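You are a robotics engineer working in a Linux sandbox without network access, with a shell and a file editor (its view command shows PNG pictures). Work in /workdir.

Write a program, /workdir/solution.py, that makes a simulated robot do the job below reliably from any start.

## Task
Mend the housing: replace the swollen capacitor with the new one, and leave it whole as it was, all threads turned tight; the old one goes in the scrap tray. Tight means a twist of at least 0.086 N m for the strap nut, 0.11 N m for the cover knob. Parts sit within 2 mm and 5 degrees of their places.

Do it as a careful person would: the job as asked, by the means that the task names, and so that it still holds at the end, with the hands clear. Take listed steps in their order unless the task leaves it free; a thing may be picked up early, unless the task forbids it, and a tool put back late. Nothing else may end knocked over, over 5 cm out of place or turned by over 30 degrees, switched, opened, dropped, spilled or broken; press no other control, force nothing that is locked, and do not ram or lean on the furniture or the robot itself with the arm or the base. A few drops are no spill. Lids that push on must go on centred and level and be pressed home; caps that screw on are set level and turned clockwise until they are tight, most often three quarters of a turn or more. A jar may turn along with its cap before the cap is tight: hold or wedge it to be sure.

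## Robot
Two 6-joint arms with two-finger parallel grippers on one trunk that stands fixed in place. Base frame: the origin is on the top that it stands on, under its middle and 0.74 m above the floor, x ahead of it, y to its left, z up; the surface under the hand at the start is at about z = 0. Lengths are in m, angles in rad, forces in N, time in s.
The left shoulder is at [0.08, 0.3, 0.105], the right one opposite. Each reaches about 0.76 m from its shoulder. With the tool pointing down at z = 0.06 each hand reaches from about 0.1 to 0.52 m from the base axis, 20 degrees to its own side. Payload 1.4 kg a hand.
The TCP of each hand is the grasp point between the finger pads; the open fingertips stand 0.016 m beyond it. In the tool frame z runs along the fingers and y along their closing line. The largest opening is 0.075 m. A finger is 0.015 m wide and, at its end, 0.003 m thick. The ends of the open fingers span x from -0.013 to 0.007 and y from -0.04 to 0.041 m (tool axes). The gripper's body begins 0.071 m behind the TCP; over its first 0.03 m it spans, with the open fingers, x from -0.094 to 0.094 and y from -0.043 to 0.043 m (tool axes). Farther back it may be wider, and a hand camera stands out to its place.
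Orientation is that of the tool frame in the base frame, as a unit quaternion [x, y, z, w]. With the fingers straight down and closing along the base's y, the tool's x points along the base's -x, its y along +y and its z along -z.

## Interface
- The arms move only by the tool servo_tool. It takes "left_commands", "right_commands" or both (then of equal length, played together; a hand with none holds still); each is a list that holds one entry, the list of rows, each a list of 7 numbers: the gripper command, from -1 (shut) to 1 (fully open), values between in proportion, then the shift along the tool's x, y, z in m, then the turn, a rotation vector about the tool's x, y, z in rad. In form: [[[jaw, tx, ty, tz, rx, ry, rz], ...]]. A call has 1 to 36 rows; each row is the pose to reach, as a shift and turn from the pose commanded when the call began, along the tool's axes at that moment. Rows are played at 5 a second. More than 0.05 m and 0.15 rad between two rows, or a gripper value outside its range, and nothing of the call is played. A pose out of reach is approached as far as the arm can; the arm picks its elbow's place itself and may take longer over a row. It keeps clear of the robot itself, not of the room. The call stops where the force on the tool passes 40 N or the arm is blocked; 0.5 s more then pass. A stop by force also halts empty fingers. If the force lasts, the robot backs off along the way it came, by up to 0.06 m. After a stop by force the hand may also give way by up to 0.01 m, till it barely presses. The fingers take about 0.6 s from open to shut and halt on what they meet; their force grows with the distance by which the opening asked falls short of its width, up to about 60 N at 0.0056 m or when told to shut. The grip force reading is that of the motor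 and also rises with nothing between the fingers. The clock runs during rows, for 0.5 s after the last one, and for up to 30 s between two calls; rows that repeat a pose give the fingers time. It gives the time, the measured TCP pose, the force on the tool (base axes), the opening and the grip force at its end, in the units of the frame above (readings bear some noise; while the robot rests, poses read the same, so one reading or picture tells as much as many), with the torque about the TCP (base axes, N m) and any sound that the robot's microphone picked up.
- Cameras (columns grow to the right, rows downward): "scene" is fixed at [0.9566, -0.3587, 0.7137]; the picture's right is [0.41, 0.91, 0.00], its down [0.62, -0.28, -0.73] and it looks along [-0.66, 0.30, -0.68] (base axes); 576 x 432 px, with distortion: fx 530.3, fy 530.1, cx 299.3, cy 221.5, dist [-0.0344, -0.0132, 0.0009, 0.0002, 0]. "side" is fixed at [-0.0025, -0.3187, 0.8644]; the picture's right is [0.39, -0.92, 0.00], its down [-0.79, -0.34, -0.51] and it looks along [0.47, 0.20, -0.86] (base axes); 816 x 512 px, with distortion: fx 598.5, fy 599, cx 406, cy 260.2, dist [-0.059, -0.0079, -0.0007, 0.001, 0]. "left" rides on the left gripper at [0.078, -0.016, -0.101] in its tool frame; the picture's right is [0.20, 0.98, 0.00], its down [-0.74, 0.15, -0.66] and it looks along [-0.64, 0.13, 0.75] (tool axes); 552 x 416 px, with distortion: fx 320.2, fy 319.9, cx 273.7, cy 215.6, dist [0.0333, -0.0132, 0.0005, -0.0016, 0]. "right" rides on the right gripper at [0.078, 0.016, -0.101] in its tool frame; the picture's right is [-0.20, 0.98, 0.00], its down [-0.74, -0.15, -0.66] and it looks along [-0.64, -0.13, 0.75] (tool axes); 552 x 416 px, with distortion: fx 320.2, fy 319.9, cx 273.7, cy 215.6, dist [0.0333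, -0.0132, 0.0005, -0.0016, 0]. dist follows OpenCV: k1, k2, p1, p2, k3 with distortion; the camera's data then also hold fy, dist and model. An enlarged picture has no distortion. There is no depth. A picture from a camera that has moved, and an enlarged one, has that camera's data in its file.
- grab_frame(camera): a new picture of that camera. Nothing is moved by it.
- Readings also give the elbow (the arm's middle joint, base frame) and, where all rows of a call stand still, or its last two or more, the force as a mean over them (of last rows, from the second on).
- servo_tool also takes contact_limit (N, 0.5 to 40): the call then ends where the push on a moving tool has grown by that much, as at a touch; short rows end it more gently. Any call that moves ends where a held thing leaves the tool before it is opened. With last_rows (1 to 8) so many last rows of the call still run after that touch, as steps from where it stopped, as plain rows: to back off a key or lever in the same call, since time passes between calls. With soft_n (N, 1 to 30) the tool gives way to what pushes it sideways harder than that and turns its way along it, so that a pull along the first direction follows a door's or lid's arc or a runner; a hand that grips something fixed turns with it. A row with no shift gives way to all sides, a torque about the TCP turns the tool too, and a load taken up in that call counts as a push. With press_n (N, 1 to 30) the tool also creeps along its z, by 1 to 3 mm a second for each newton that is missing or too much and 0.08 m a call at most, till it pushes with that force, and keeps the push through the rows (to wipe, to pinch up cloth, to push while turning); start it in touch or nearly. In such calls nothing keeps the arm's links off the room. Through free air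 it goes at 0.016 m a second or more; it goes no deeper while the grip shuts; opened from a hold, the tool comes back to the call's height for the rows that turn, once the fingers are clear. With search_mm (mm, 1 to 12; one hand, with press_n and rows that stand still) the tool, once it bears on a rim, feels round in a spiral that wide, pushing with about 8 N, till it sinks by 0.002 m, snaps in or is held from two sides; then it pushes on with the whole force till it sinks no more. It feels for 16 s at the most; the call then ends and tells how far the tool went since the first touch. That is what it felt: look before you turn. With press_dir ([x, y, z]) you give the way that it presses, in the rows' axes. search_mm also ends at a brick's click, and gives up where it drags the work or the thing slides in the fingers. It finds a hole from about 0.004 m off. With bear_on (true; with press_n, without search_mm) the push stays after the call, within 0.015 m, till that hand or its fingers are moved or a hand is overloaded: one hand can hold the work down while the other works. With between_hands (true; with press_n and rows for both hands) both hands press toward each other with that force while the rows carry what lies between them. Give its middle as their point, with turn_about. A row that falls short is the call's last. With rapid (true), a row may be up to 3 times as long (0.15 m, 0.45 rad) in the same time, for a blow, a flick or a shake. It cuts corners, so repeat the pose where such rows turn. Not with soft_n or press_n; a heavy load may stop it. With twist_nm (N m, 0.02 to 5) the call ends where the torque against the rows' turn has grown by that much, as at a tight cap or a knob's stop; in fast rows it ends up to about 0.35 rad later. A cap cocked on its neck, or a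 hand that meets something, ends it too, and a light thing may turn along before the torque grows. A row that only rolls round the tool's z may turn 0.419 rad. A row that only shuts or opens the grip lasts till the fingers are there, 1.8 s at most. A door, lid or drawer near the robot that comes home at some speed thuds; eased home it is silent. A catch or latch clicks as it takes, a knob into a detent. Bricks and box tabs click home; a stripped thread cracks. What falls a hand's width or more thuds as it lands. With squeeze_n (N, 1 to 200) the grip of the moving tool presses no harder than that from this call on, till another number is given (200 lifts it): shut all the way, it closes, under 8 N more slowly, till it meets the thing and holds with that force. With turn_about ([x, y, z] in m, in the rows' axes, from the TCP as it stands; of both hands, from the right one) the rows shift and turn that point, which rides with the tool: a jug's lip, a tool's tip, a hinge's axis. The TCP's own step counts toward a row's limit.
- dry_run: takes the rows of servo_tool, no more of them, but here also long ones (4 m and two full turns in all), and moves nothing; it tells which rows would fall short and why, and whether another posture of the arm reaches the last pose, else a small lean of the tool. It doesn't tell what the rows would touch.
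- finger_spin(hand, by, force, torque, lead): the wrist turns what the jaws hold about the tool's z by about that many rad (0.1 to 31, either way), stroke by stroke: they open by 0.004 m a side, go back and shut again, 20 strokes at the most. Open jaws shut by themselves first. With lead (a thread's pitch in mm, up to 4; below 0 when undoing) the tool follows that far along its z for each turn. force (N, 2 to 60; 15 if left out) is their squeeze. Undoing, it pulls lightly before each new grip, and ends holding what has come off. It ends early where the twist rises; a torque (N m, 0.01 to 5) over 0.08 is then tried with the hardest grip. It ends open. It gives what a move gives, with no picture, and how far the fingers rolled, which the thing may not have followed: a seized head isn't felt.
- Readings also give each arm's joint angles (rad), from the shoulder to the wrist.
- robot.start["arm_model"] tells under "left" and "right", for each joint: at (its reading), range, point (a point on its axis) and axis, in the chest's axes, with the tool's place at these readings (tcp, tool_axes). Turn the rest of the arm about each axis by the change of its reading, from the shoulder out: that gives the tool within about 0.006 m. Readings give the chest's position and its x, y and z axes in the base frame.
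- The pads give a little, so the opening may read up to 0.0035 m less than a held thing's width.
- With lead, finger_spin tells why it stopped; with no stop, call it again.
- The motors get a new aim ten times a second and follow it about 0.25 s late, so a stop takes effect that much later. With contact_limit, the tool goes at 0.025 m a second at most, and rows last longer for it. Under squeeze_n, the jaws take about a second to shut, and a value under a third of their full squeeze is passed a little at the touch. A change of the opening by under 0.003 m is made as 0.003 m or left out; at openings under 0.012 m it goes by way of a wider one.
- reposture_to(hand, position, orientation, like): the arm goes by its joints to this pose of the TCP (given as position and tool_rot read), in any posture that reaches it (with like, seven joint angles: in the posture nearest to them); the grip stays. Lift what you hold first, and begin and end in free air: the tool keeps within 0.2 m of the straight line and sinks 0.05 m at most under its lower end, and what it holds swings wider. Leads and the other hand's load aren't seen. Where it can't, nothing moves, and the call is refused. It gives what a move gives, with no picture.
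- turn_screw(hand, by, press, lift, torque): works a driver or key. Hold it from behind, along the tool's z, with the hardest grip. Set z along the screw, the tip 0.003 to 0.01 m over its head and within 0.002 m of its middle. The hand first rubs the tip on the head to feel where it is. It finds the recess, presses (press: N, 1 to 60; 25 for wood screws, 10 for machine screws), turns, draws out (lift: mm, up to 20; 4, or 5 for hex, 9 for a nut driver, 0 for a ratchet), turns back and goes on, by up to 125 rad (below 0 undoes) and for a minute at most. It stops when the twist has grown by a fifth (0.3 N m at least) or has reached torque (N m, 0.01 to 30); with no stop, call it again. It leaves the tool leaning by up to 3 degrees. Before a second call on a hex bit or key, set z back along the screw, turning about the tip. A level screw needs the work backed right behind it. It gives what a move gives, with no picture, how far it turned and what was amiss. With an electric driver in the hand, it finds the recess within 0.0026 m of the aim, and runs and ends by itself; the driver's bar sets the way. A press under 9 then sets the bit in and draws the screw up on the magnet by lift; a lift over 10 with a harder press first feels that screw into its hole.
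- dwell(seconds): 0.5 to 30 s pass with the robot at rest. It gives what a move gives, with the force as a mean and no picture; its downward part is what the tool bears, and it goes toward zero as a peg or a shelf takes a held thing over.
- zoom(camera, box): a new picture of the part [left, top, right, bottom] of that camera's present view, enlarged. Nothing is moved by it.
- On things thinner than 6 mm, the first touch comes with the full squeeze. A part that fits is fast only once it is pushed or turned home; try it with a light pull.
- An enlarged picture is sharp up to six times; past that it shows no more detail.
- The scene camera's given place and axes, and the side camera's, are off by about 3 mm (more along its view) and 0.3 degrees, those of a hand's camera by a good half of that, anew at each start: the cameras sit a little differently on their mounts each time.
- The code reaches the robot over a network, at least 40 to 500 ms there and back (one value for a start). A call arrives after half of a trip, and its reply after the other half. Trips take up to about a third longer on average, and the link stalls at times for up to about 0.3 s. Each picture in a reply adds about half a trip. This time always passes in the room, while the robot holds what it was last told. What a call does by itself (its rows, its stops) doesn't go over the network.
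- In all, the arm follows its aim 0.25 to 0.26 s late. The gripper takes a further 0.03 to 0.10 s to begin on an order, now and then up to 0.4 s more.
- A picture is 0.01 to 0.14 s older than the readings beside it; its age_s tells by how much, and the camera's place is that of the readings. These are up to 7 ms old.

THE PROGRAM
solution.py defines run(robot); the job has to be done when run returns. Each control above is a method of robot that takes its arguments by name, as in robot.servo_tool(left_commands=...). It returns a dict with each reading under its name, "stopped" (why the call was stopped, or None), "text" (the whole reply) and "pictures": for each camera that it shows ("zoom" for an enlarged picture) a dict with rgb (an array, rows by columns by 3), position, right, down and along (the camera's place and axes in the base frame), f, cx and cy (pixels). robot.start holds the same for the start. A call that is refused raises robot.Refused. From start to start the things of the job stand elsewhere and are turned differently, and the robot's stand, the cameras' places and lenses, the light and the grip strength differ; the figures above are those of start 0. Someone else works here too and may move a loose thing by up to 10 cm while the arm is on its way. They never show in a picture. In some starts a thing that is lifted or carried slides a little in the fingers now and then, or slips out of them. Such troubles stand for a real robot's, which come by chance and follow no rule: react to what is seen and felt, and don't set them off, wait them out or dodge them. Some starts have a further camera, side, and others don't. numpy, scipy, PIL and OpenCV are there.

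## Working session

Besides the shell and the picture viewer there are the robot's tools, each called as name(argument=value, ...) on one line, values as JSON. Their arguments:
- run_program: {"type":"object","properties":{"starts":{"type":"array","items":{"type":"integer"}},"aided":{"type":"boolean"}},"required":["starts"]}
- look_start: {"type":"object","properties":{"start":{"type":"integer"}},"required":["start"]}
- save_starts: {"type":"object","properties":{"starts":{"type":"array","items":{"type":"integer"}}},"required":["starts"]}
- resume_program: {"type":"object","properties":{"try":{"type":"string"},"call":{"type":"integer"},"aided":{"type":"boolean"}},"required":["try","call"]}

Start 0 reads:
t: 0.0
left_position: [0.3984, 0.2962, 0.1175]
left_tool_rot: [0.001, 1.0, -0.003, -0.004]
left_wrist_force: [0.1, 0.8, 0.2]
left_wrist_torque: [-0.02, 0.0, 0.02]
left_finger_gap: 0.075
left_grip_force: 0.0
left_joint angles: [0.007, 0.442, 0.0, 1.316, 1.395, 1.566, 0.005]
left_elbow: [0.1928, 0.299, 0.3443]
right_position: [0.3973, -0.2969, 0.1222]
right_tool_rot: [-0.002, 1.0, 0.002, -0.011]
right_wrist_force: [-0.1, 0.1, -0.6]
right_wrist_torque: [0.01, -0.01, 0.01]
right_finger_gap: 0.075
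right_grip_force: 0.0
right_joint angles: [0.007, 0.45, 0.0, 1.286, 1.428, 1.566, 0.002]
right_elbow: [0.195, -0.2989, 0.343]
chest position: [-0.0, -0.0001, 0.1049]
chest axes: [[1.0, 0.0, 0.0], [0.0, 1.0, 0.0], [0.0, 0.0, 1.0]]
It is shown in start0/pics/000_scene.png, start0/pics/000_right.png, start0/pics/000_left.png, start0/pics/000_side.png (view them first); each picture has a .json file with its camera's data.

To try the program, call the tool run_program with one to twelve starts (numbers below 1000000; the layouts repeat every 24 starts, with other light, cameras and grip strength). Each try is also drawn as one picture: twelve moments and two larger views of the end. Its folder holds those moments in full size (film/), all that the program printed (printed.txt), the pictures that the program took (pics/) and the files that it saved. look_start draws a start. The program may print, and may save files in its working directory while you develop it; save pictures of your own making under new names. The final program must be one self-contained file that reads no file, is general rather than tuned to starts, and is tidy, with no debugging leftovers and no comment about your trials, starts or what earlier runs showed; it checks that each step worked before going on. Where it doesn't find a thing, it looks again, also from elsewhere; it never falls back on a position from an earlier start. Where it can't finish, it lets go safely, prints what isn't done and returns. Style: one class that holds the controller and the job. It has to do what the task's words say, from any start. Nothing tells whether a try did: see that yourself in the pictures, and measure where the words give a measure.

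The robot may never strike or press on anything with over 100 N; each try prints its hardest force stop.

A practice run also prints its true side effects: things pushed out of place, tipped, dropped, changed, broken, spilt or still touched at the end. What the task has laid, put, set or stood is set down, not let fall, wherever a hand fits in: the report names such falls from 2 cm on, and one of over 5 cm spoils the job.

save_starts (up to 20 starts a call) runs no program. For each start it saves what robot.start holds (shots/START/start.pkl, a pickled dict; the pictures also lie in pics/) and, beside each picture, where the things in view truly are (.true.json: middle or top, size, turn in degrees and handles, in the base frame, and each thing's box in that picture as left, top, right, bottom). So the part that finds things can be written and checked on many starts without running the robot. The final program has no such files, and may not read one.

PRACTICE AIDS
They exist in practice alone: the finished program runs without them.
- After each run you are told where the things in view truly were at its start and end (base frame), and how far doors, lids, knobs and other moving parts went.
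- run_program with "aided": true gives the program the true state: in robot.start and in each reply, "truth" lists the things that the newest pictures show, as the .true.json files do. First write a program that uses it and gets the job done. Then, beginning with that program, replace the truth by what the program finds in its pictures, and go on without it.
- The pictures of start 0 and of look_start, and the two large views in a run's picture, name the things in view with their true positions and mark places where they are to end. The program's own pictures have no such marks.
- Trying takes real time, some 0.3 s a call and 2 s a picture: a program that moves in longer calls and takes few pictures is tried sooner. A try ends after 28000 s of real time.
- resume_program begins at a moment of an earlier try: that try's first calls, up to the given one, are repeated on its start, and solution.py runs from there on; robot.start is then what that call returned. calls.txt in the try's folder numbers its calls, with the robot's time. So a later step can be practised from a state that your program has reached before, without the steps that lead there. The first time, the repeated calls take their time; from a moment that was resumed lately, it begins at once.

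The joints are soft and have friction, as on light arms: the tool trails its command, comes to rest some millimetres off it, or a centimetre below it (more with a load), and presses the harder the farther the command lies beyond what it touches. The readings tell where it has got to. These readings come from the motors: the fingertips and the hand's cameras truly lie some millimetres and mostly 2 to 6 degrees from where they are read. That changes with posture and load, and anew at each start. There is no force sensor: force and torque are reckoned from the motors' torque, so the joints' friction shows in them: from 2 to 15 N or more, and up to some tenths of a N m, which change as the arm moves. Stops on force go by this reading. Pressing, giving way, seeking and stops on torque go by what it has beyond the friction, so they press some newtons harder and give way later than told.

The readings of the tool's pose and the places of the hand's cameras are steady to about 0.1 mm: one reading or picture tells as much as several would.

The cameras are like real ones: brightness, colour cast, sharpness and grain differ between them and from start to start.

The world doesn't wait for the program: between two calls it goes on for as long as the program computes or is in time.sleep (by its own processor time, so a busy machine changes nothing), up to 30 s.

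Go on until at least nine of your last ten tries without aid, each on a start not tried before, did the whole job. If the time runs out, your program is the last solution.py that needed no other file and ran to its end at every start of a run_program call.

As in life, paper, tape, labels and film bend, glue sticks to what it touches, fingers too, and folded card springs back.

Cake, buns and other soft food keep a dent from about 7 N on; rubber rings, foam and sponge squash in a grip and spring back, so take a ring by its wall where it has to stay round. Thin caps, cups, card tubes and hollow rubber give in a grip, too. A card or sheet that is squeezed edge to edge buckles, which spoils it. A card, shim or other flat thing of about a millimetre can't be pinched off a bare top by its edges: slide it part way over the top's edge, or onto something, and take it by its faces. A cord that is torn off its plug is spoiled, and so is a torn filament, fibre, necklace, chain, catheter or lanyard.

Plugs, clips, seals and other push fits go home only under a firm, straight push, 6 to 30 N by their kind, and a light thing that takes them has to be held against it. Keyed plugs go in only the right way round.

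```bash
cd /workdir; ls -laR . | head -50; cat start0/pics/*.json; nproc; free -g; python3 -c "import cv2, scipy, numpy; print(cv2.__version__, scipy.__version__, numpy.__version__)"
```

```text
.:
total 16
drwxr-xr-x  4 agent agent 4096 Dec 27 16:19 .
drwxr-xr-x 22 root  root  4096 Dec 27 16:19 ..
drwxr-xr-x  2 agent agent 4096 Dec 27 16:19 pics
drwxr-xr-x  3 agent agent 4096 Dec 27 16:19 start0

./pics:
total 8
drwxr-xr-x 2 agent agent 4096 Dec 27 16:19 .
drwxr-xr-x 4 agent agent 4096 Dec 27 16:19 ..

./start0:
total 12
drwxr-xr-x 3 agent agent 4096 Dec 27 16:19 .
drwxr-xr-x 4 agent agent 4096 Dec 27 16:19 ..
drwxr-xr-x 2 agent agent 4096 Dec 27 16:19 pics

./start0/pics:
total 1452
drwxr-xr-x 2 agent agent   4096 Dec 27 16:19 .
drwxr-xr-x 3 agent agent   4096 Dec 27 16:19 ..
-rw-r--r-- 1 agent agent    277 Jan  1  1970 000_left.json
-rw-r--r-- 1 agent agent 281026 Jan  1  1970 000_left.png
-rw-r--r-- 1 agent agent    278 Jan  1  1970 000_right.json
-rw-r--r-- 1 agent agent 258960 Jan  1  1970 000_right.png
-rw-r--r-- 1 agent agent    275 Jan  1  1970 000_scene.json
-rw-r--r-- 1 agent agent 352451 Jan  1  1970 000_scene.png
-rw-r--r-- 1 agent agent    276 Jan  1  1970 000_side.json
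-rw-r--r-- 1 agent agent 559051 Jan  1  1970 000_side.png
{"position": [0.3208, 0.2802, 0.2193], "right": [-0.2007, 0.9797, -0.0043], "down": [0.7448, 0.1554, 0.6489], "along": [0.6363, 0.127, -0.7609], "f": 320.2, "cx": 273.7, "cy": 215.6, "fy": 319.9, "dist": [0.0333, -0.0132, 0.0005, -0.0016, 0], "model": "radial", "age_s": 0.039}{"position": [0.3217, -0.283, 0.2257], "right": [0.1999, 0.9799, -0.0001], "down": [0.7531, -0.1536, 0.6397], "along": [0.6268, -0.128, -0.7687], "f": 320.2, "cx": 273.7, "cy": 215.6, "fy": 319.9, "dist": [0.0333, -0.0132, 0.0005, -0.0016, 0], "model": "radial", "age_s": 0.039}{"position": [0.9566, -0.3587, 0.7137], "right": [0.41, 0.9121, 0.0], "down": [0.6245, -0.2807, -0.7289], "along": [-0.6648, 0.2988, -0.6847], "f": 530.3, "cx": 299.3, "cy": 221.5, "fy": 530.1, "dist": [-0.0344, -0.0132, 0.0009, 0.0002, 0], "model": "radial", "age_s": 0.051}{"position": [-0.0025, -0.3187, 0.8644], "right": [0.3924, -0.9198, 0.0], "down": [-0.793, -0.3383, -0.5066], "along": [0.466, 0.1988, -0.8622], "f": 598.5, "cx": 406.0, "cy": 260.2, "fy": 599.0, "dist": [-0.059, -0.0079, -0.0007, 0.001, 0], "model": "radial", "age_s": 0.043}2
               total        used        free      shared  buff/cache   available
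Mem:               3           0           3           0           0           3
Swap:              0           0           0
4.12.0 1.16.1 2.3.5
```

View /workdir/start0/pics/000_scene.png

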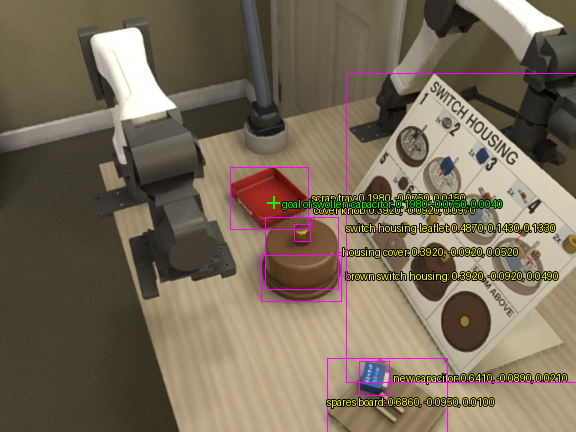

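View /workdir/start0/pics/000_side.png

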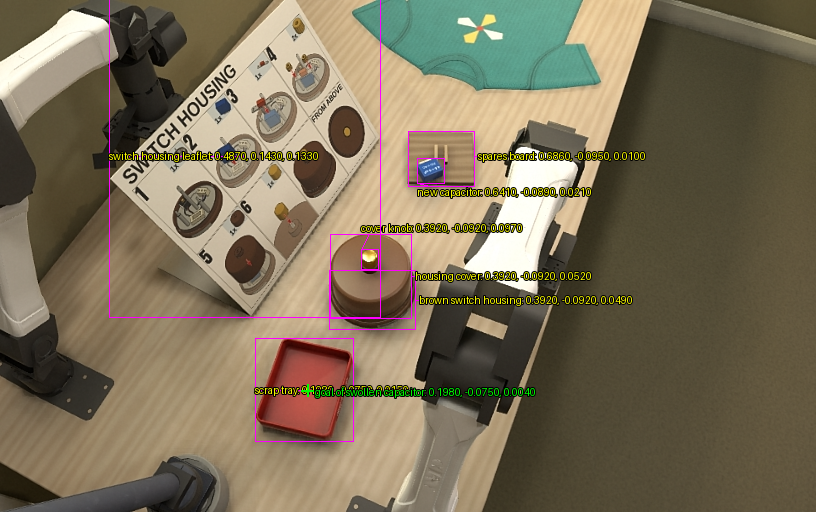

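View /workdir/start0/pics/000_right.png

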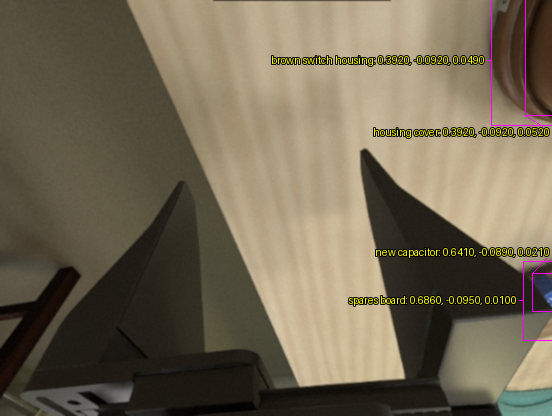

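View /workdir/start0/pics/000_left.png

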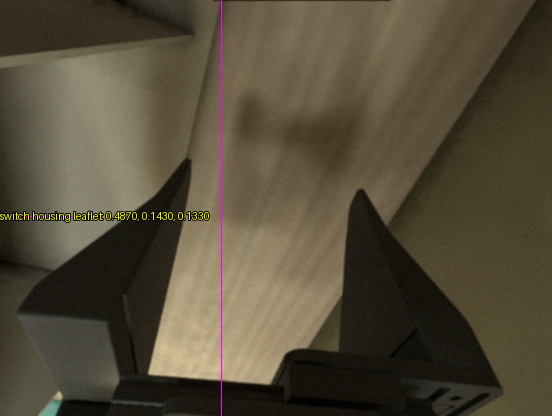

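save_starts(starts=[0,1,2,3,4,5,6,7,8,9,10,11])

```text
shots/0: start.pkl, pics/000_scene.true.json, pics/000_right.true.json, pics/000_left.true.json, pics/000_side.true.json
shots/1: start.pkl, pics/000_scene.true.json, pics/000_right.true.json, pics/000_left.true.json, pics/000_side.true.json
shots/2: start.pkl, pics/000_scene.true.json, pics/000_right.true.json, pics/000_left.true.json, pics/000_side.true.json
shots/3: start.pkl, pics/000_scene.true.json, pics/000_right.true.json, pics/000_left.true.json, pics/000_side.true.json
shots/4: start.pkl, pics/000_scene.true.json, pics/000_right.true.json, pics/000_left.true.json, pics/000_side.true.json
shots/5: start.pkl, pics/000_scene.true.json, pics/000_right.true.json, pics/000_left.true.json, pics/000_side.true.json
shots/6: start.pkl, pics/000_scene.true.json, pics/000_right.true.json, pics/000_left.true.json, pics/000_side.true.json
shots/7: start.pkl, pics/000_scene.true.json, pics/000_right.true.json, pics/000_left.true.json, pics/000_side.true.json
shots/8: start.pkl, pics/000_scene.true.json, pics/000_right.true.json, pics/000_left.true.json, pics/000_side.true.json
shots/9: start.pkl, pics/000_scene.true.json, pics/000_right.true.json, pics/000_left.true.json, pics/000_side.true.json
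shots/10: start.pkl, pics/000_scene.true.json, pics/000_right.true.json, pics/000_left.true.json, pics/000_side.true.json
shots/11: start.pkl, pics/000_scene.true.json, pics/000_right.true.json, pics/000_left.true.json, pics/000_side.true.json
```

save_starts(starts=[12,13,14,15,16,17,18,19,20,21,22,23])

```text
shots/12: start.pkl, pics/000_scene.true.json, pics/000_right.true.json, pics/000_left.true.json, pics/000_side.true.json
shots/13: start.pkl, pics/000_scene.true.json, pics/000_right.true.json, pics/000_left.true.json, pics/000_side.true.json
shots/14: start.pkl, pics/000_scene.true.json, pics/000_right.true.json, pics/000_left.true.json, pics/000_side.true.json
shots/15: start.pkl, pics/000_scene.true.json, pics/000_right.true.json, pics/000_left.true.json, pics/000_side.true.json
shots/16: start.pkl, pics/000_scene.true.json, pics/000_right.true.json, pics/000_left.true.json, pics/000_side.true.json
shots/17: start.pkl, pics/000_scene.true.json, pics/000_right.true.json, pics/000_left.true.json, pics/000_side.true.json
shots/18: start.pkl, pics/000_scene.true.json, pics/000_right.true.json, pics/000_left.true.json, pics/000_side.true.json
shots/19: start.pkl, pics/000_scene.true.json, pics/000_right.true.json, pics/000_left.true.json, pics/000_side.true.json
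shots/20: start.pkl, pics/000_scene.true.json, pics/000_right.true.json, pics/000_left.true.json, pics/000_side.true.json
shots/21: start.pkl, pics/000_scene.true.json, pics/000_right.true.json, pics/000_left.true.json, pics/000_side.true.json
shots/22: start.pkl, pics/000_scene.true.json, pics/000_right.true.json, pics/000_left.true.json, pics/000_side.true.json
shots/23: start.pkl, pics/000_scene.true.json, pics/000_right.true.json, pics/000_left.true.json, pics/000_side.true.json
```

```bash
cd /workdir; ls -R shots/0; cat shots/0/pics/000_scene.true.json; echo; python3 -c "
import pickle
d=pickle.load(open('shots/0/start.pkl','rb'))
for k,v in d.items():
    if k=='pictures':
        for c,p in v.items(): print(c,{a:(b if a!='rgb' else b.shape) for a,b in p.items()})
    else: print(k,repr(v))
"
```

```text
shots/0:
pics
start.pkl

shots/0/pics:
000_left.json
000_left.png
000_left.true.json
000_right.json
000_right.png
000_right.true.json
000_scene.json
000_scene.png
000_scene.true.json
000_side.json
000_side.png
000_side.true.json
{"time_s": 0.0, "things": [{"name": "brown switch housing", "centre": [0.392, -0.092, 0.049], "size": [0.14, 0.14, 0.097], "yaw": -34.0, "tilt": 0, "foot_top_z": [0.0, 0.097], "box": [261, 255, 341, 301]}, {"name": "housing cover", "centre": [0.392, -0.092, 0.052], "size": [0.124, 0.124, 0.072], "yaw": -34.0, "tilt": 0, "foot_top_z": [0.016, 0.088], "box": [265, 217, 338, 289]}, {"name": "new capacitor", "centre": [0.641, -0.089, 0.021], "size": [0.038, 0.02, 0.037], "yaw": -41.0, "tilt": 90, "foot_top_z": [0.011, 0.031], "box": [359, 361, 389, 395]}, {"name": "cover knob", "centre": [0.392, -0.092, 0.097], "size": [0.025, 0.025, 0.018], "yaw": -34.0, "tilt": 0, "foot_top_z": [0.088, 0.106], "box": [294, 224, 310, 241]}, {"name": "scrap",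 "top": [0.198, -0.075, 0.004], "size": [0.124, 0.104], "yaw": 10.0}, {"name": "switch housing leaflet", "centre": [0.487, 0.143, 0.133], "size": [0.42, 0.193, 0.265], "yaw": -5.0, "tilt": 0, "foot_top_z": [0.0, 0.265], "box": [346, 73, 601, 382]}, {"name": "scrap tray", "centre": [0.198, -0.075, 0.015], "size": [0.13, 0.11, 0.03], "yaw": 10.0, "tilt": 0, "foot_top_z": [0.0, 0.03], "box": [230, 167, 308, 229]}, {"name": "spares board", "centre": [0.686, -0.095, 0.01], "size": [0.12, 0.12, 0.02], "yaw": 22.0, "tilt": 0, "foot_top_z": [0.0, 0.02], "box": [327, 358, 447, 451]}]}
stopped None
text 't: 0.0\nleft_position: [0.3984, 0.2962, 0.1175]\nleft_tool_rot: [0.001, 1.0, -0.003, -0.004]\nleft_wrist_force: [0.1, 0.8, 0.2]\nleft_wrist_torque: [-0.02, 0.0, 0.02]\nleft_finger_gap: 0.075\nleft_grip_force: 0.0\nleft_joint angles: [0.007, 0.442, 0.0, 1.316, 1.395, 1.566, 0.005]\nleft_elbow: [0.1928, 0.299, 0.3443]\nright_position: [0.3973, -0.2969, 0.1222]\nright_tool_rot: [-0.002, 1.0, 0.002, -0.011]\nright_wrist_force: [-0.1, 0.1, -0.6]\nright_wrist_torque: [0.01, -0.01, 0.01]\nright_finger_gap: 0.075\nright_grip_force: 0.0\nright_joint angles: [0.007, 0.45, 0.0, 1.286, 1.428, 1.566, 0.002]\nright_elbow: [0.195, -0.2989, 0.343]\nchest position: [-0.0, -0.0001, 0.1049]\nchest axes: [[1.0, 0.0, 0.0], [0.0, 1.0, 0.0], [0.0, 0.0, 1.0]]'
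t 0.0
left_position [0.3984, 0.2962, 0.1175]
left_tool_rot [0.001, 1.0, -0.003, -0.004]
left_wrist_force [0.1, 0.8, 0.2]
left_wrist_torque [-0.02, 0.0, 0.02]
left_finger_gap 0.075
left_grip_force 0.0
left_joint angles [0.007, 0.442, 0.0, 1.316, 1.395, 1.566, 0.005]
left_elbow [0.1928, 0.299, 0.3443]
right_position [0.3973, -0.2969, 0.1222]
right_tool_rot [-0.002, 1.0, 0.002, -0.011]
right_wrist_force [-0.1, 0.1, -0.6]
right_wrist_torque [0.01, -0.01, 0.01]
right_finger_gap 0.075
right_grip_force 0.0
right_joint angles [0.007, 0.45, 0.0, 1.286, 1.428, 1.566, 0.002]
right_elbow [0.195, -0.2989, 0.343]
chest position [-0.0, -0.0001, 0.1049]
chest axes [[1.0, 0.0, 0.0], [0.0, 1.0, 0.0], [0.0, 0.0, 1.0]]
scene {'position': array([ 0.9566, -0.3587,  0.7137]), 'right': array([0.41  , 0.9121, 0.    ]), 'down': array([ 0.6245, -0.2807, -0.7289]), 'along': array([-0.6648,  0.2988, -0.6847]), 'f': 530.3, 'cx': 299.3, 'cy': 221.5, 'fy': 530.1, 'dist': array([-0.0344, -0.0132,  0.0009,  0.0002,  0.    ]), 'model': 'radial', 'age_s': 0.051, 'rgb': (432, 576, 3)}
right {'position': array([ 0.3217, -0.283 ,  0.2257]), 'right': array([ 1.999e-01,  9.799e-01, -1.000e-04]), 'down': array([ 0.7531, -0.1536,  0.6397]), 'along': array([ 0.6268, -0.128 , -0.7687]), 'f': 320.2, 'cx': 273.7, 'cy': 215.6, 'fy': 319.9, 'dist': array([ 0.0333, -0.0132,  0.0005, -0.0016,  0.    ]), 'model': 'radial', 'age_s': 0.039, 'rgb': (416, 552, 3)}
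left {'position': array([0.3208, 0.2802, 0.2193]), 'right': array([-0.2007,  0.9797, -0.0043]), 'down': array([0.7448, 0.1554, 0.6489]), 'along': array([ 0.6363,  0.127 , -0.7609]), 'f': 320.2, 'cx': 273.7, 'cy': 215.6, 'fy': 319.9, 'dist': array([ 0.0333, -0.0132,  0.0005, -0.0016,  0.    ]), 'model': 'radial', 'age_s': 0.039, 'rgb': (416, 552, 3)}
side {'position': array([-0.0025, -0.3187,  0.8644]), 'right': array([ 0.3924, -0.9198,  0.    ]), 'down': array([-0.793 , -0.3383, -0.5066]), 'along': array([ 0.466 ,  0.1988, -0.8622]), 'f': 598.5, 'cx': 406.0, 'cy': 260.2, 'fy': 599.0, 'dist': array([-0.059 , -0.0079, -0.0007,  0.001 ,  0.    ]), 'model': 'radial', 'age_s': 0.043, 'rgb': (512, 816, 3)}
arm_model {'left': {'at': [0.0075, 0.44104, 0.0, 1.31598, 1.39417, 1.56521, 0.00593], 'range': [[-2.58309, 3.01942], [-1.53589, 2.05949], [0.0, 0.0], [0.03491, 3.05433], [-1.53589, 1.53589], [0.03491, 3.10669], [-2.05949, 2.05949]], 'point': [[0.06, 0.3, -0.0409], [0.08, 0.2998, 0.0], [0.08, 0.2998, 0.0], [0.1927, 0.299, 0.2388], [0.4446, 0.2971, 0.2524], [0.4834, 0.2968, 0.178], [0.4435, 0.2969, 0.1431]], 'axis': [[0.0, 0.0, -1.0], [0.0076, 1.0, 0.0], [0.0, 0.0, 0.0], [0.0076, 1.0, 0.0], [0.0076, 1.0, 0.0], [0.9999, -0.0076, -0.0096], [0.0096, 0.0056, 0.9999]], 'slides': [False, False, False, False, False, False, False], 'tcp': [0.3983, 0.2962, 0.0125], 'tool_axes': [[-1.0, 0.0016, 0.0096], [0.0016, 1.0, -0.0056], [-0.0096, -0.0056, -0.9999]]}, 'right': {'at': [0.00628, 0.45064, 0.0, 1.28596, 1.42716, 1.56591, 0.00227], 'range': [[-2.58309, 3.01942], [-1.53589, 2.05949], [0.0, 0.0], [0.03491, 3.05433], [-1.53589, 1.53589], [0.03491, 3.10669], [-2.05949, 2.05949]], 'point': [[0.06, -0.3, -0.0409], [0.08, -0.2999, 0.0], [0.08, -0.2999, 0.0], [0.195, -0.2991, 0.2377], [0.4465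, -0.2976, 0.2564], [0.4844, -0.2974, 0.1815], [0.4441, -0.2974, 0.1471]], 'axis': [[0.0, 0.0, 1.0], [-0.0062, 1.0, 0.0], [0.0, 0.0, 0.0], [-0.0062, 1.0, 0.0], [-0.0062, 1.0, 0.0], [-0.9997, -0.0062, 0.0223], [-0.0223, 0.0048, -0.9997]], 'slides': [False, False, False, False, False, False, False], 'tcp': [0.3972, -0.297, 0.0171], 'tool_axes': [[-0.9997, -0.0038, 0.0223], [-0.0037, 1.0, 0.0048], [-0.0223, 0.0048, -0.9997]]}}
```

```bash
cd /workdir; mkdir -p tmp; cat > tmp/mont.py <<'E'
import pickle, json, numpy as np, cv2
ims=[]
for s in range(24):
    d=pickle.load(open(f'shots/{s}/start.pkl','rb'))
    p=d['pictures']
    print(s, list(p), p['scene']['rgb'].shape, p['scene']['position'], p['scene']['along'], p['scene']['f'], p.get('side',{}).get('position'), p['left']['f'], p['left']['rgb'].shape, d['left_position'], d['right_position'])
    T={}
    for c in p:
        for t in json.load(open(f'shots/{s}/pics/000_{c}.true.json'))['things']:
            T[t['name']]=t
    for n,t in T.items():
        print('    ',n,t.get('centre',t.get('top')),t['size'],t['yaw'],t.get('tilt'))
    im=cv2.resize(p['scene']['rgb'],(576,432))
    cv2.putText(im,str(s),(10,30),0,1,(255,255,0),2)
    ims.append(im)
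for k in range(4):
    M=np.vstack([np.hstack(ims[k*6+r*3:k*6+r*3+3]) for r in range(2)])
    cv2.imwrite(f'tmp/m{k}.png',M[...,::-1])
E
python3 tmp/mont.py
```

```text
0 ['scene', 'right', 'left', 'side'] (432, 576, 3) [ 0.9566 -0.3587  0.7137] [-0.6648  0.2988 -0.6847] 530.3 [-0.0025 -0.3187  0.8644] 320.2 (416, 552, 3) [0.3984, 0.2962, 0.1175] [0.3973, -0.2969, 0.1222]
     brown switch housing [0.392, -0.092, 0.049] [0.14, 0.14, 0.097] -34.0 0
     housing cover [0.392, -0.092, 0.052] [0.124, 0.124, 0.072] -34.0 0
     new capacitor [0.641, -0.089, 0.021] [0.038, 0.02, 0.037] -41.0 90
     cover knob [0.392, -0.092, 0.097] [0.025, 0.025, 0.018] -34.0 0
     scrap [0.198, -0.075, 0.004] [0.124, 0.104] 10.0 None
     switch housing leaflet [0.487, 0.143, 0.133] [0.42, 0.193, 0.265] -5.0 0
     scrap tray [0.198, -0.075, 0.015] [0.13, 0.11, 0.03] 10.0 0
     spares board [0.686, -0.095, 0.01] [0.12, 0.12, 0.02] 22.0 0
1 ['scene', 'right', 'left', 'side'] (432, 576, 3) [0.9248 0.0745 0.8745] [-0.5032  0.1514 -0.8508] 559.9 [1.4442 0.4997 0.6228] 320.2 (416, 552, 3) [0.3969, 0.2966, 0.1174] [0.397, -0.2971, 0.1223]
     brown switch housing [0.389, 0.142, 0.049] [0.14, 0.14, 0.097] 165.0 0
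     housing cover [0.389, 0.142, 0.052] [0.124, 0.124, 0.072] 165.0 0
     new capacitor [0.177, 0.089, 0.021] [0.038, 0.02, 0.037] 120.0 90
     cover knob [0.389, 0.142, 0.097] [0.025, 0.025, 0.018] 165.0 0
     scrap [0.641, 0.111, 0.004] [0.124, 0.104] 171.0 None
     switch housing leaflet [0.493, -0.099, 0.133] [0.42, 0.193, 0.265] 179.0 0
     scrap tray [0.641, 0.111, 0.015] [0.13, 0.11, 0.03] 171.0 0
     spares board [0.187, 0.046, 0.01] [0.12, 0.12, 0.02] -158.0 0
2 ['scene', 'right', 'left', 'side'] (432, 576, 3) [-0.0952 -0.032   0.6349] [ 0.5168 -0.2558 -0.817 ] 335.1 [1.0804 0.0651 0.6771] 320.2 (416, 552, 3) [0.3969, 0.2971, 0.1126] [0.3984, -0.2967, 0.1208]
     brown switch housing [0.352, -0.219, 0.049] [0.14, 0.14, 0.097] 27.0 0
     housing cover [0.352, -0.219, 0.052] [0.124, 0.124, 0.072] 27.0 0
     new capacitor [0.666, -0.16, 0.017] [0.038, 0.02, 0.037] -8.0 114
     cover knob [0.352, -0.219, 0.097] [0.025, 0.025, 0.018] 27.0 0
     scrap [0.151, -0.096, 0.004] [0.124, 0.104] -16.0 None
     switch housing leaflet [0.492, 0.151, 0.133] [0.42, 0.193, 0.265] 2.0 0
     scrap tray [0.151, -0.096, 0.015] [0.13, 0.11, 0.03] -16.0 0
     spares board [0.71, -0.092, 0.01] [0.12, 0.12, 0.02] -7.0 0
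3 ['scene', 'right', 'left', 'side'] (432, 576, 3) [ 0.9873 -0.2316  0.7477] [-0.5874  0.4405 -0.679 ] 533.6 [1.4385 0.6526 0.4811] 320.2 (416, 552, 3) [0.3963, 0.2967, 0.117] [0.3965, -0.2967, 0.1224]
     brown switch housing [0.427, 0.221, 0.049] [0.14, 0.14, 0.097] -173.0 0
     housing cover [0.427, 0.221, 0.052] [0.124, 0.124, 0.072] -173.0 0
     new capacitor [0.121, 0.164, 0.016] [0.038, 0.02, 0.037] -79.0 90
     cover knob [0.427, 0.221, 0.097] [0.025, 0.025, 0.018] -173.0 0
     scrap [0.644, 0.054, 0.004] [0.124, 0.104] 174.0 None
     switch housing leaflet [0.412, -0.138, 0.133] [0.42, 0.193, 0.265] 177.0 0
     spares board [0.156, 0.074, 0.01] [0.12, 0.12, 0.02] 170.0 0
     scrap tray [0.644, 0.054, 0.015] [0.13, 0.11, 0.03] 174.0 0
4 ['scene', 'right', 'left', 'side'] (432, 576, 3) [1.0429 0.199  0.7795] [-0.6711 -0.0575 -0.7391] 493.9 [1.7801 0.3775 1.0096] 320.2 (416, 552, 3) [0.3975, 0.2968, 0.1166] [0.3968, -0.2963, 0.122]
     brown switch housing [0.337, 0.157, 0.049] [0.14, 0.14, 0.097] -173.0 0
     housing cover [0.337, 0.157, 0.052] [0.124, 0.124, 0.072] -173.0 0
     new capacitor [0.192, 0.096, 0.021] [0.038, 0.02, 0.037] -38.0 90
     cover knob [0.337, 0.157, 0.097] [0.025, 0.025, 0.018] -173.0 0
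     scrap [0.648, 0.101, 0.004] [0.124, 0.104] -180.0 None
     switch housing leaflet [0.464, -0.147, 0.133] [0.42, 0.193, 0.265] 168.0 0
     spares board [0.147, 0.115, 0.01] [0.12, 0.12, 0.02] -168.0 0
     scrap tray [0.648, 0.101, 0.015] [0.13, 0.11, 0.03] -180.0 0
5 ['scene', 'right', 'left', 'side'] (432, 576, 3) [-0.1928 -0.3022  0.6522] [ 0.6819  0.4398 -0.5845] 527.1 [-0.6734  0.8767  1.0927] 320.2 (416, 552, 3) [0.3984, 0.2965, 0.1223] [0.3935, -0.2966, 0.1244]
     brown switch housing [0.4, 0.244, 0.049] [0.14, 0.14, 0.097] -154.0 0
     housing cover [0.4, 0.244, 0.052] [0.124, 0.124, 0.072] -154.0 0
     new capacitor [0.129, 0.097, 0.021] [0.038, 0.02, 0.037] -90.0 90
     cover knob [0.4, 0.244, 0.097] [0.025, 0.025, 0.018] -154.0 0
     scrap [0.69, 0.108, 0.004] [0.124, 0.104] 164.0 None
     switch housing leaflet [0.509, -0.142, 0.133] [0.42, 0.193, 0.265] -174.0 0
     spares board [0.145, 0.061, 0.01] [0.12, 0.12, 0.02] -164.0 0
     scrap tray [0.69, 0.108, 0.015] [0.13, 0.11, 0.03] 164.0 0
6 ['scene', 'right', 'left', 'side'] (432, 576, 3) [ 0.8451 -0.3157  0.9067] [-0.4942  0.148  -0.8566] 457.3 [ 1.2189 -0.5349  1.5189] 320.2 (416, 552, 3) [0.3951, 0.2972, 0.117] [0.398, -0.2965, 0.1217]
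     brown switch housing [0.379, -0.174, 0.049] [0.14, 0.14, 0.097] 37.0 0
     housing cover [0.379, -0.174, 0.052] [0.124, 0.124, 0.072] 37.0 0
     new capacitor [0.732, -0.055, 0.023] [0.038, 0.02, 0.037] 148.0 97
     cover knob [0.379, -0.174, 0.097] [0.025, 0.025, 0.018] 37.0 0
     scrap [0.143, -0.122, 0.004] [0.124, 0.104] -20.0 None
     switch housing leaflet [0.373, 0.124, 0.133] [0.42, 0.193, 0.265] 9.0 0
     scrap tray [0.143, -0.122, 0.015] [0.13, 0.11, 0.03] -20.0 0
     spares board [0.706, -0.083, 0.01] [0.12, 0.12, 0.02] 22.0 0
7 ['scene', 'right', 'left', 'side'] (432, 576, 3) [-0.3679 -0.0406  0.6105] [ 0.8343 -0.0736 -0.5464] 490.6 [ 1.1626 -0.3945  0.4939] 320.2 (416, 552, 3) [0.3964, 0.2965, 0.1196] [0.3982, -0.2963, 0.1247]
     brown switch housing [0.4, -0.245, 0.049] [0.14, 0.14, 0.097] 16.0 0
     housing cover [0.4, -0.245, 0.052] [0.124, 0.124, 0.072] 16.0 0
     new capacitor [0.653, 0.001, 0.015] [0.038, 0.02, 0.037] 68.0 90
     cover knob [0.4, -0.245, 0.097] [0.025, 0.025, 0.018] 16.0 0
     scrap [0.19, -0.117, 0.004] [0.124, 0.104] -13.0 None
     switch housing leaflet [0.341, 0.111, 0.133] [0.42, 0.193, 0.265] 4.0 0
     scrap tray [0.19, -0.117, 0.015] [0.13, 0.11, 0.03] -13.0 0
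     spares board [0.67, -0.089, 0.01] [0.12, 0.12, 0.02] -16.0 0
8 ['scene', 'right', 'left', 'side'] (432, 576, 3) [ 1.1495 -0.1372  1.0836] [-0.7175  0.1336 -0.6836] 577.8 [-0.1537  0.6026  0.8458] 320.2 (416, 552, 3) [0.3978, 0.2964, 0.115] [0.3968, -0.2962, 0.1202]
     brown switch housing [0.205, 0.049, 0.049] [0.14, 0.14, 0.097] 166.0 0
     housing cover [0.205, 0.049, 0.052] [0.124, 0.124, 0.072] 166.0 0
     new capacitor [-0.107, 0.168, 0.023] [0.038, 0.02, 0.037] 86.0 97
     cover knob [0.205, 0.049, 0.097] [0.025, 0.025, 0.018] 166.0 0
     scrap [0.261, -0.209, 0.004] [0.124, 0.104] 122.0 None
     scrap tray [0.261, -0.209, 0.015] [0.13, 0.11, 0.03] 122.0 0
     rotor ring [0.216, -0.386, -0.19] [0.112, 0.112, 0.018] 135.0 0
     motor cover board [0.134, -0.304, -0.198] [0.36, 0.19, 0.024] 135.0 0
9 ['scene', 'right', 'left', 'side'] (432, 576, 3) [-0.0277 -0.1828  0.8878] [ 0.4684  0.3586 -0.8075] 503.0 [-0.7     0.907   1.0273] 320.2 (416, 552, 3) [0.3952, 0.2965, 0.125] [0.3986, -0.2968, 0.1284]
     brown switch housing [0.336, 0.225, 0.049] [0.14, 0.14, 0.097] 160.0 0
     housing cover [0.336, 0.225, 0.052] [0.124, 0.124, 0.072] 160.0 0
     new capacitor [0.139, 0.101, 0.021] [0.038, 0.02, 0.037] 104.0 90
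     cover knob [0.336, 0.225, 0.097] [0.025, 0.025, 0.018] 160.0 0
     scrap [0.649, 0.079, 0.004] [0.124, 0.104] 167.0 None
     switch housing leaflet [0.488, -0.138, 0.133] [0.42, 0.193, 0.265] 174.0 0
     scrap tray [0.649, 0.079, 0.015] [0.13, 0.11, 0.03] 167.0 0
     spares board [0.143, 0.064, 0.01] [0.12, 0.12, 0.02] -165.0 0
10 ['scene', 'right', 'left', 'side'] (432, 576, 3) [ 1.0758 -0.0632  0.681 ] [-0.7193  0.2835 -0.6342] 512.7 [-0.455   0.682   0.8755] 320.2 (416, 552, 3) [0.3966, 0.2964, 0.1181] [0.3969, -0.2965, 0.1226]
     brown switch housing [0.39, 0.241, 0.049] [0.14, 0.14, 0.097] 148.0 0
     housing cover [0.39, 0.241, 0.052] [0.124, 0.124, 0.072] 148.0 0
     new capacitor [0.058, 0.106, 0.016] [0.038, 0.02, 0.037] 142.0 79
     cover knob [0.39, 0.241, 0.097] [0.025, 0.025, 0.018] 148.0 0
     scrap [0.637, 0.119, 0.004] [0.124, 0.104] 158.0 None
     switch housing leaflet [0.465, -0.137, 0.133] [0.42, 0.193, 0.265] -173.0 0
     scrap tray [0.637, 0.119, 0.015] [0.13, 0.11, 0.03] 158.0 0
     spares board [0.136, 0.074, 0.01] [0.12, 0.12, 0.02] -176.0 0
11 ['scene', 'right', 'left', 'side'] (432, 576, 3) [-0.1585  0.4638  0.9203] [ 0.374  -0.3853 -0.8436] 551.6 [-0.294  -0.9001  0.7886] 320.2 (416, 552, 3) [0.3046, 0.2971, 0.1497] [0.3958, -0.2969, 0.122]
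     brown switch housing [0.22, -0.014, 0.049] [0.14, 0.14, 0.097] -82.0 0
     housing cover [0.22, -0.014, 0.052] [0.124, 0.124, 0.072] -82.0 0
     new capacitor [0.278, -0.196, 0.021] [0.038, 0.02, 0.037] 25.0 90
     cover knob [0.22, -0.014, 0.097] [0.025, 0.025, 0.018] -82.0 0
     scrap [0.248, 0.389, 0.004] [0.124, 0.104] -89.0 None
     scrap tray [0.248, 0.389, 0.015] [0.13, 0.11, 0.03] -89.0 0
     spares board [0.232, -0.196, 0.01] [0.12, 0.12, 0.02] -93.0 0
     switch housing leaflet [0.445, 0.042, 0.133] [0.42, 0.193, 0.265] -85.0 0Traceback (most recent call last):
  File "/workdir/tmp/mont.py", line 12, in <module>
    print('    ',n,t.get('centre',t.get('top')),t['size'],t['yaw'],t.get('tilt'))
                                                ~^^^^^^^^
KeyError: 'size'
```

```bash
cd /workdir; sed -i "s/t\['size'\],t\['yaw'\]/t.get('size'),t.get('yaw')/" tmp/mont.py; python3 tmp/mont.py | sed -n '/^11 /,$p' | grep -v "housing cover\|cover knob\| scrap \["
```

```text
11 ['scene', 'right', 'left', 'side'] (432, 576, 3) [-0.1585  0.4638  0.9203] [ 0.374  -0.3853 -0.8436] 551.6 [-0.294  -0.9001  0.7886] 320.2 (416, 552, 3) [0.3046, 0.2971, 0.1497] [0.3958, -0.2969, 0.122]
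     brown switch housing [0.22, -0.014, 0.049] [0.14, 0.14, 0.097] -82.0 0
     new capacitor [0.278, -0.196, 0.021] [0.038, 0.02, 0.037] 25.0 90
     scrap tray [0.248, 0.389, 0.015] [0.13, 0.11, 0.03] -89.0 0
     spares board [0.232, -0.196, 0.01] [0.12, 0.12, 0.02] -93.0 0
     switch housing leaflet [0.445, 0.042, 0.133] [0.42, 0.193, 0.265] -85.0 0
     teal t-shirt [0.26, -0.621, 0.002] None None None
12 ['scene', 'right', 'left', 'side'] (432, 576, 3) [-0.2606  0.2545  1.3416] [ 0.3556 -0.1161 -0.9274] 577.8 [-0.4852 -0.6954  0.9139] 320.2 (416, 552, 3) [0.3043, 0.2966, 0.1313] [0.3977, -0.2965, 0.1217]
     brown switch housing [0.197, 0.032, 0.049] [0.14, 0.14, 0.097] -123.0 0
     new capacitor [0.267, -0.219, 0.021] [0.038, 0.02, 0.037] 130.0 90
     scrap tray [0.241, 0.364, 0.015] [0.13, 0.11, 0.03] -79.0 0
     switch housing leaflet [0.438, 0.112, 0.133] [0.42, 0.193, 0.265] -92.0 0
     spares board [0.227, -0.203, 0.01] [0.12, 0.12, 0.02] -105.0 0
     teal t-shirt [0.26, -0.621, 0.002] None None None
13 ['scene', 'right', 'left', 'side'] (432, 576, 3) [0.954  0.3692 0.8152] [-0.5864 -0.2012 -0.7847] 463.6 [1.5452 0.2485 1.3596] 320.2 (416, 552, 3) [0.3959, 0.2972, 0.1171] [0.3972, -0.2966, 0.1222]
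     brown switch housing [0.308, 0.154, 0.049] [0.14, 0.14, 0.097] -159.0 0
     new capacitor [0.195, 0.159, 0.016] [0.038, 0.02, 0.037] -117.0 90
     switch housing leaflet [0.392, -0.115, 0.133] [0.42, 0.193, 0.265] 174.0 0
     spares board [0.121, 0.087, 0.01] [0.12, 0.12, 0.02] 178.0 0
     scrap tray [0.693, 0.075, 0.015] [0.13, 0.11, 0.03] 180.0 0
14 ['scene', 'right', 'left', 'side'] (432, 576, 3) [1.0821 0.3529 0.6392] [-0.7432 -0.2424 -0.6236] 459.4 [1.6638 0.6289 1.0238] 320.2 (416, 552, 3) [0.3967, 0.2964, 0.1165] [0.3962, -0.2967, 0.122]
     brown switch housing [0.375, 0.12, 0.049] [0.14, 0.14, 0.097] -108.0 0
     new capacitor [0.113, -0.002, 0.014] [0.038, 0.02, 0.037] -173.0 65
     switch housing leaflet [0.508, -0.113, 0.133] [0.42, 0.193, 0.265] 178.0 0
     scrap tray [0.663, 0.097, 0.015] [0.13, 0.11, 0.03] -159.0 0
     spares board [0.131, 0.077, 0.01] [0.12, 0.12, 0.02] -175.0 0
15 ['scene', 'right', 'left', 'side'] (432, 576, 3) [-0.0856  0.0124  0.6389] [ 0.6109  0.102  -0.7851] 316.6 [-0.0768 -0.0266  0.8944] 320.2 (416, 552, 3) [0.3961, 0.2965, 0.1171] [0.397, -0.2967, 0.122]
     brown switch housing [0.354, 0.233, 0.049] [0.14, 0.14, 0.097] 163.0 0
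     new capacitor [0.186, 0.133, 0.021] [0.038, 0.02, 0.037] -84.0 90
     switch housing leaflet [0.386, -0.114, 0.133] [0.42, 0.193, 0.265] -179.0 0
     scrap tray [0.648, 0.092, 0.015] [0.13, 0.11, 0.03] 169.0 0
     spares board [0.14, 0.086, 0.01] [0.12, 0.12, 0.02] -180.0 0
16 ['scene', 'right', 'left', 'side'] (432, 576, 3) [ 0.8378 -0.3766  0.8099] [-0.5476  0.2897 -0.785 ] 479.6 [ 1.251  -0.6753  1.3599] 320.2 (416, 552, 3) [0.3989, 0.2969, 0.1237] [0.3968, -0.2969, 0.1226]
     brown switch housing [0.376, -0.137, 0.049] [0.14, 0.14, 0.097] -17.0 0
     new capacitor [0.67, -0.077, 0.021] [0.038, 0.02, 0.037] 40.0 90
     switch housing leaflet [0.406, 0.135, 0.133] [0.42, 0.193, 0.265] 8.0 0
     scrap tray [0.13, -0.075, 0.015] [0.13, 0.11, 0.03] -9.0 0
     spares board [0.692, -0.102, 0.01] [0.12, 0.12, 0.02] 36.0 0
17 ['scene', 'right', 'left', 'side'] (432, 576, 3) [-0.5779 -0.3422  0.8855] [ 0.7589  0.1269 -0.6388] 577.8 [0.8884 0.0724 0.9093] 320.2 (416, 552, 3) [0.3983, 0.2969, 0.1212] [0.3969, -0.2967, 0.1162]
     brown switch housing [0.378, -0.184, 0.049] [0.14, 0.14, 0.097] 69.0 0
     new capacitor [0.696, -0.151, 0.013] [0.038, 0.02, 0.037] -2.0 100
     switch housing leaflet [0.461, 0.14, 0.133] [0.42, 0.193, 0.265] -11.0 0
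     scrap tray [0.145, -0.111, 0.015] [0.13, 0.11, 0.03] 4.0 0
     spares board [0.705, -0.075, 0.01] [0.12, 0.12, 0.02] 0.0 0
18 ['scene', 'right', 'left', 'side'] (432, 576, 3) [-0.0617 -0.372   0.8642] [ 0.4491  0.2919 -0.8445] 531.4 [-0.4498 -0.6636  1.4359] 320.2 (416, 552, 3) [0.3962, 0.2964, 0.1172] [0.3968, -0.2966, 0.1221]
     brown switch housing [0.365, -0.094, 0.049] [0.14, 0.14, 0.097] -37.0 0
     new capacitor [0.678, -0.113, 0.021] [0.038, 0.02, 0.037] -176.0 90
     switch housing leaflet [0.45, 0.132, 0.133] [0.42, 0.193, 0.265] -4.0 0
     spares board [0.616, -0.086, 0.01] [0.12, 0.12, 0.02] 19.0 0
     scrap tray [0.154, -0.111, 0.015] [0.13, 0.11, 0.03] -13.0 0
19 ['scene', 'right', 'left', 'side'] (432, 576, 3) [-0.0494  0.1342  0.8833] [ 0.5163 -0.2964 -0.8035] 524.1 [-0.5958 -1.0201  1.0408] 320.2 (416, 552, 3) [0.3973, 0.2965, 0.1059] [0.3987, -0.2968, 0.1263]
     brown switch housing [0.405, -0.245, 0.049] [0.14, 0.14, 0.097] 20.0 0
     new capacitor [0.712, -0.16, 0.014] [0.038, 0.02, 0.037] -166.0 66
     switch housing leaflet [0.467, 0.148, 0.133] [0.42, 0.193, 0.265] 13.0 0
     scrap tray [0.209, -0.091, 0.015] [0.13, 0.11, 0.03] -27.0 0
     spares board [0.657, -0.094, 0.01] [0.12, 0.12, 0.02] 16.0 0
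20 ['scene', 'right', 'left', 'side'] (432, 576, 3) [ 0.894  -0.1286  0.8354] [-0.7077  0.1717 -0.6854] 577.8 [ 1.421  -0.2757  1.3483] 320.2 (416, 552, 3) [0.3929, 0.2965, 0.1175] [0.3969, -0.2967, 0.1211]
     brown switch housing [0.217, 0.06, 0.049] [0.14, 0.14, 0.097] 150.0 0
     new capacitor [-0.133, 0.098, 0.021] [0.038, 0.02, 0.037] -120.0 90
     scrap tray [0.237, -0.227, 0.015] [0.13, 0.11, 0.03] 152.0 0
     rotor ring [0.216, -0.386, -0.19] [0.112, 0.112, 0.018] 135.0 0
     motor cover board [0.134, -0.304, -0.198] [0.36, 0.19, 0.024] 135.0 0
21 ['scene', 'right', 'left', 'side'] (432, 576, 3) [ 0.8639 -0.2927  0.8791] [-0.5051  0.1311 -0.8531] 465.9 [-0.0162  0.1574  0.8791] 320.2 (416, 552, 3) [0.3967, 0.2965, 0.1168] [0.3968, -0.2964, 0.122]
     brown switch housing [0.404, -0.184, 0.049] [0.14, 0.14, 0.097] 3.0 0
     new capacitor [0.709, -0.144, 0.01] [0.038, 0.02, 0.037] -88.0 90
     switch housing leaflet [0.442, 0.129, 0.133] [0.42, 0.193, 0.265] 9.0 0
     scrap tray [0.194, -0.117, 0.015] [0.13, 0.11, 0.03] -16.0 0
     spares board [0.611, -0.107, 0.01] [0.12, 0.12, 0.02] 11.0 0
22 ['scene', 'right', 'left', 'side'] (432, 576, 3) [-0.0993  0.0197  0.6258] [ 0.4398  0.1431 -0.8866] 290.7 [-0.0834 -0.3115  0.784 ] 320.2 (416, 552, 3) [0.3971, 0.2969, 0.117] [0.3963, -0.2981, 0.1221]
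     brown switch housing [0.381, 0.227, 0.049] [0.14, 0.14, 0.097] 176.0 0
     new capacitor [0.149, 0.129, 0.021] [0.038, 0.02, 0.037] 12.0 90
     switch housing leaflet [0.466, -0.153, 0.133] [0.42, 0.193, 0.265] -177.0 0
     scrap tray [0.619, 0.069, 0.015] [0.13, 0.11, 0.03] 153.0 0
     spares board [0.162, 0.084, 0.01] [0.12, 0.12, 0.02] -170.0 0
23 ['scene', 'right', 'left', 'side'] (432, 576, 3) [-0.4308 -1.1212  1.1066] [ 0.5163  0.6099 -0.6013] 577.8 [-0.27   -0.1564  0.7127] 320.2 (416, 552, 3) [0.3968, 0.2966, 0.1165] [0.3967, -0.2967, 0.1221]
     brown switch housing [0.347, -0.234, 0.049] [0.14, 0.14, 0.097] -7.0 0
     new capacitor [0.709, -0.121, 0.023] [0.038, 0.02, 0.037] 47.0 98
     switch housing leaflet [0.334, 0.139, 0.133] [0.42, 0.193, 0.265] 8.0 0
     scrap tray [0.18, -0.122, 0.015] [0.13, 0.11, 0.03] -5.0 0
     spares board [0.676, -0.11, 0.01] [0.12, 0.12, 0.02] 26.0 0
```

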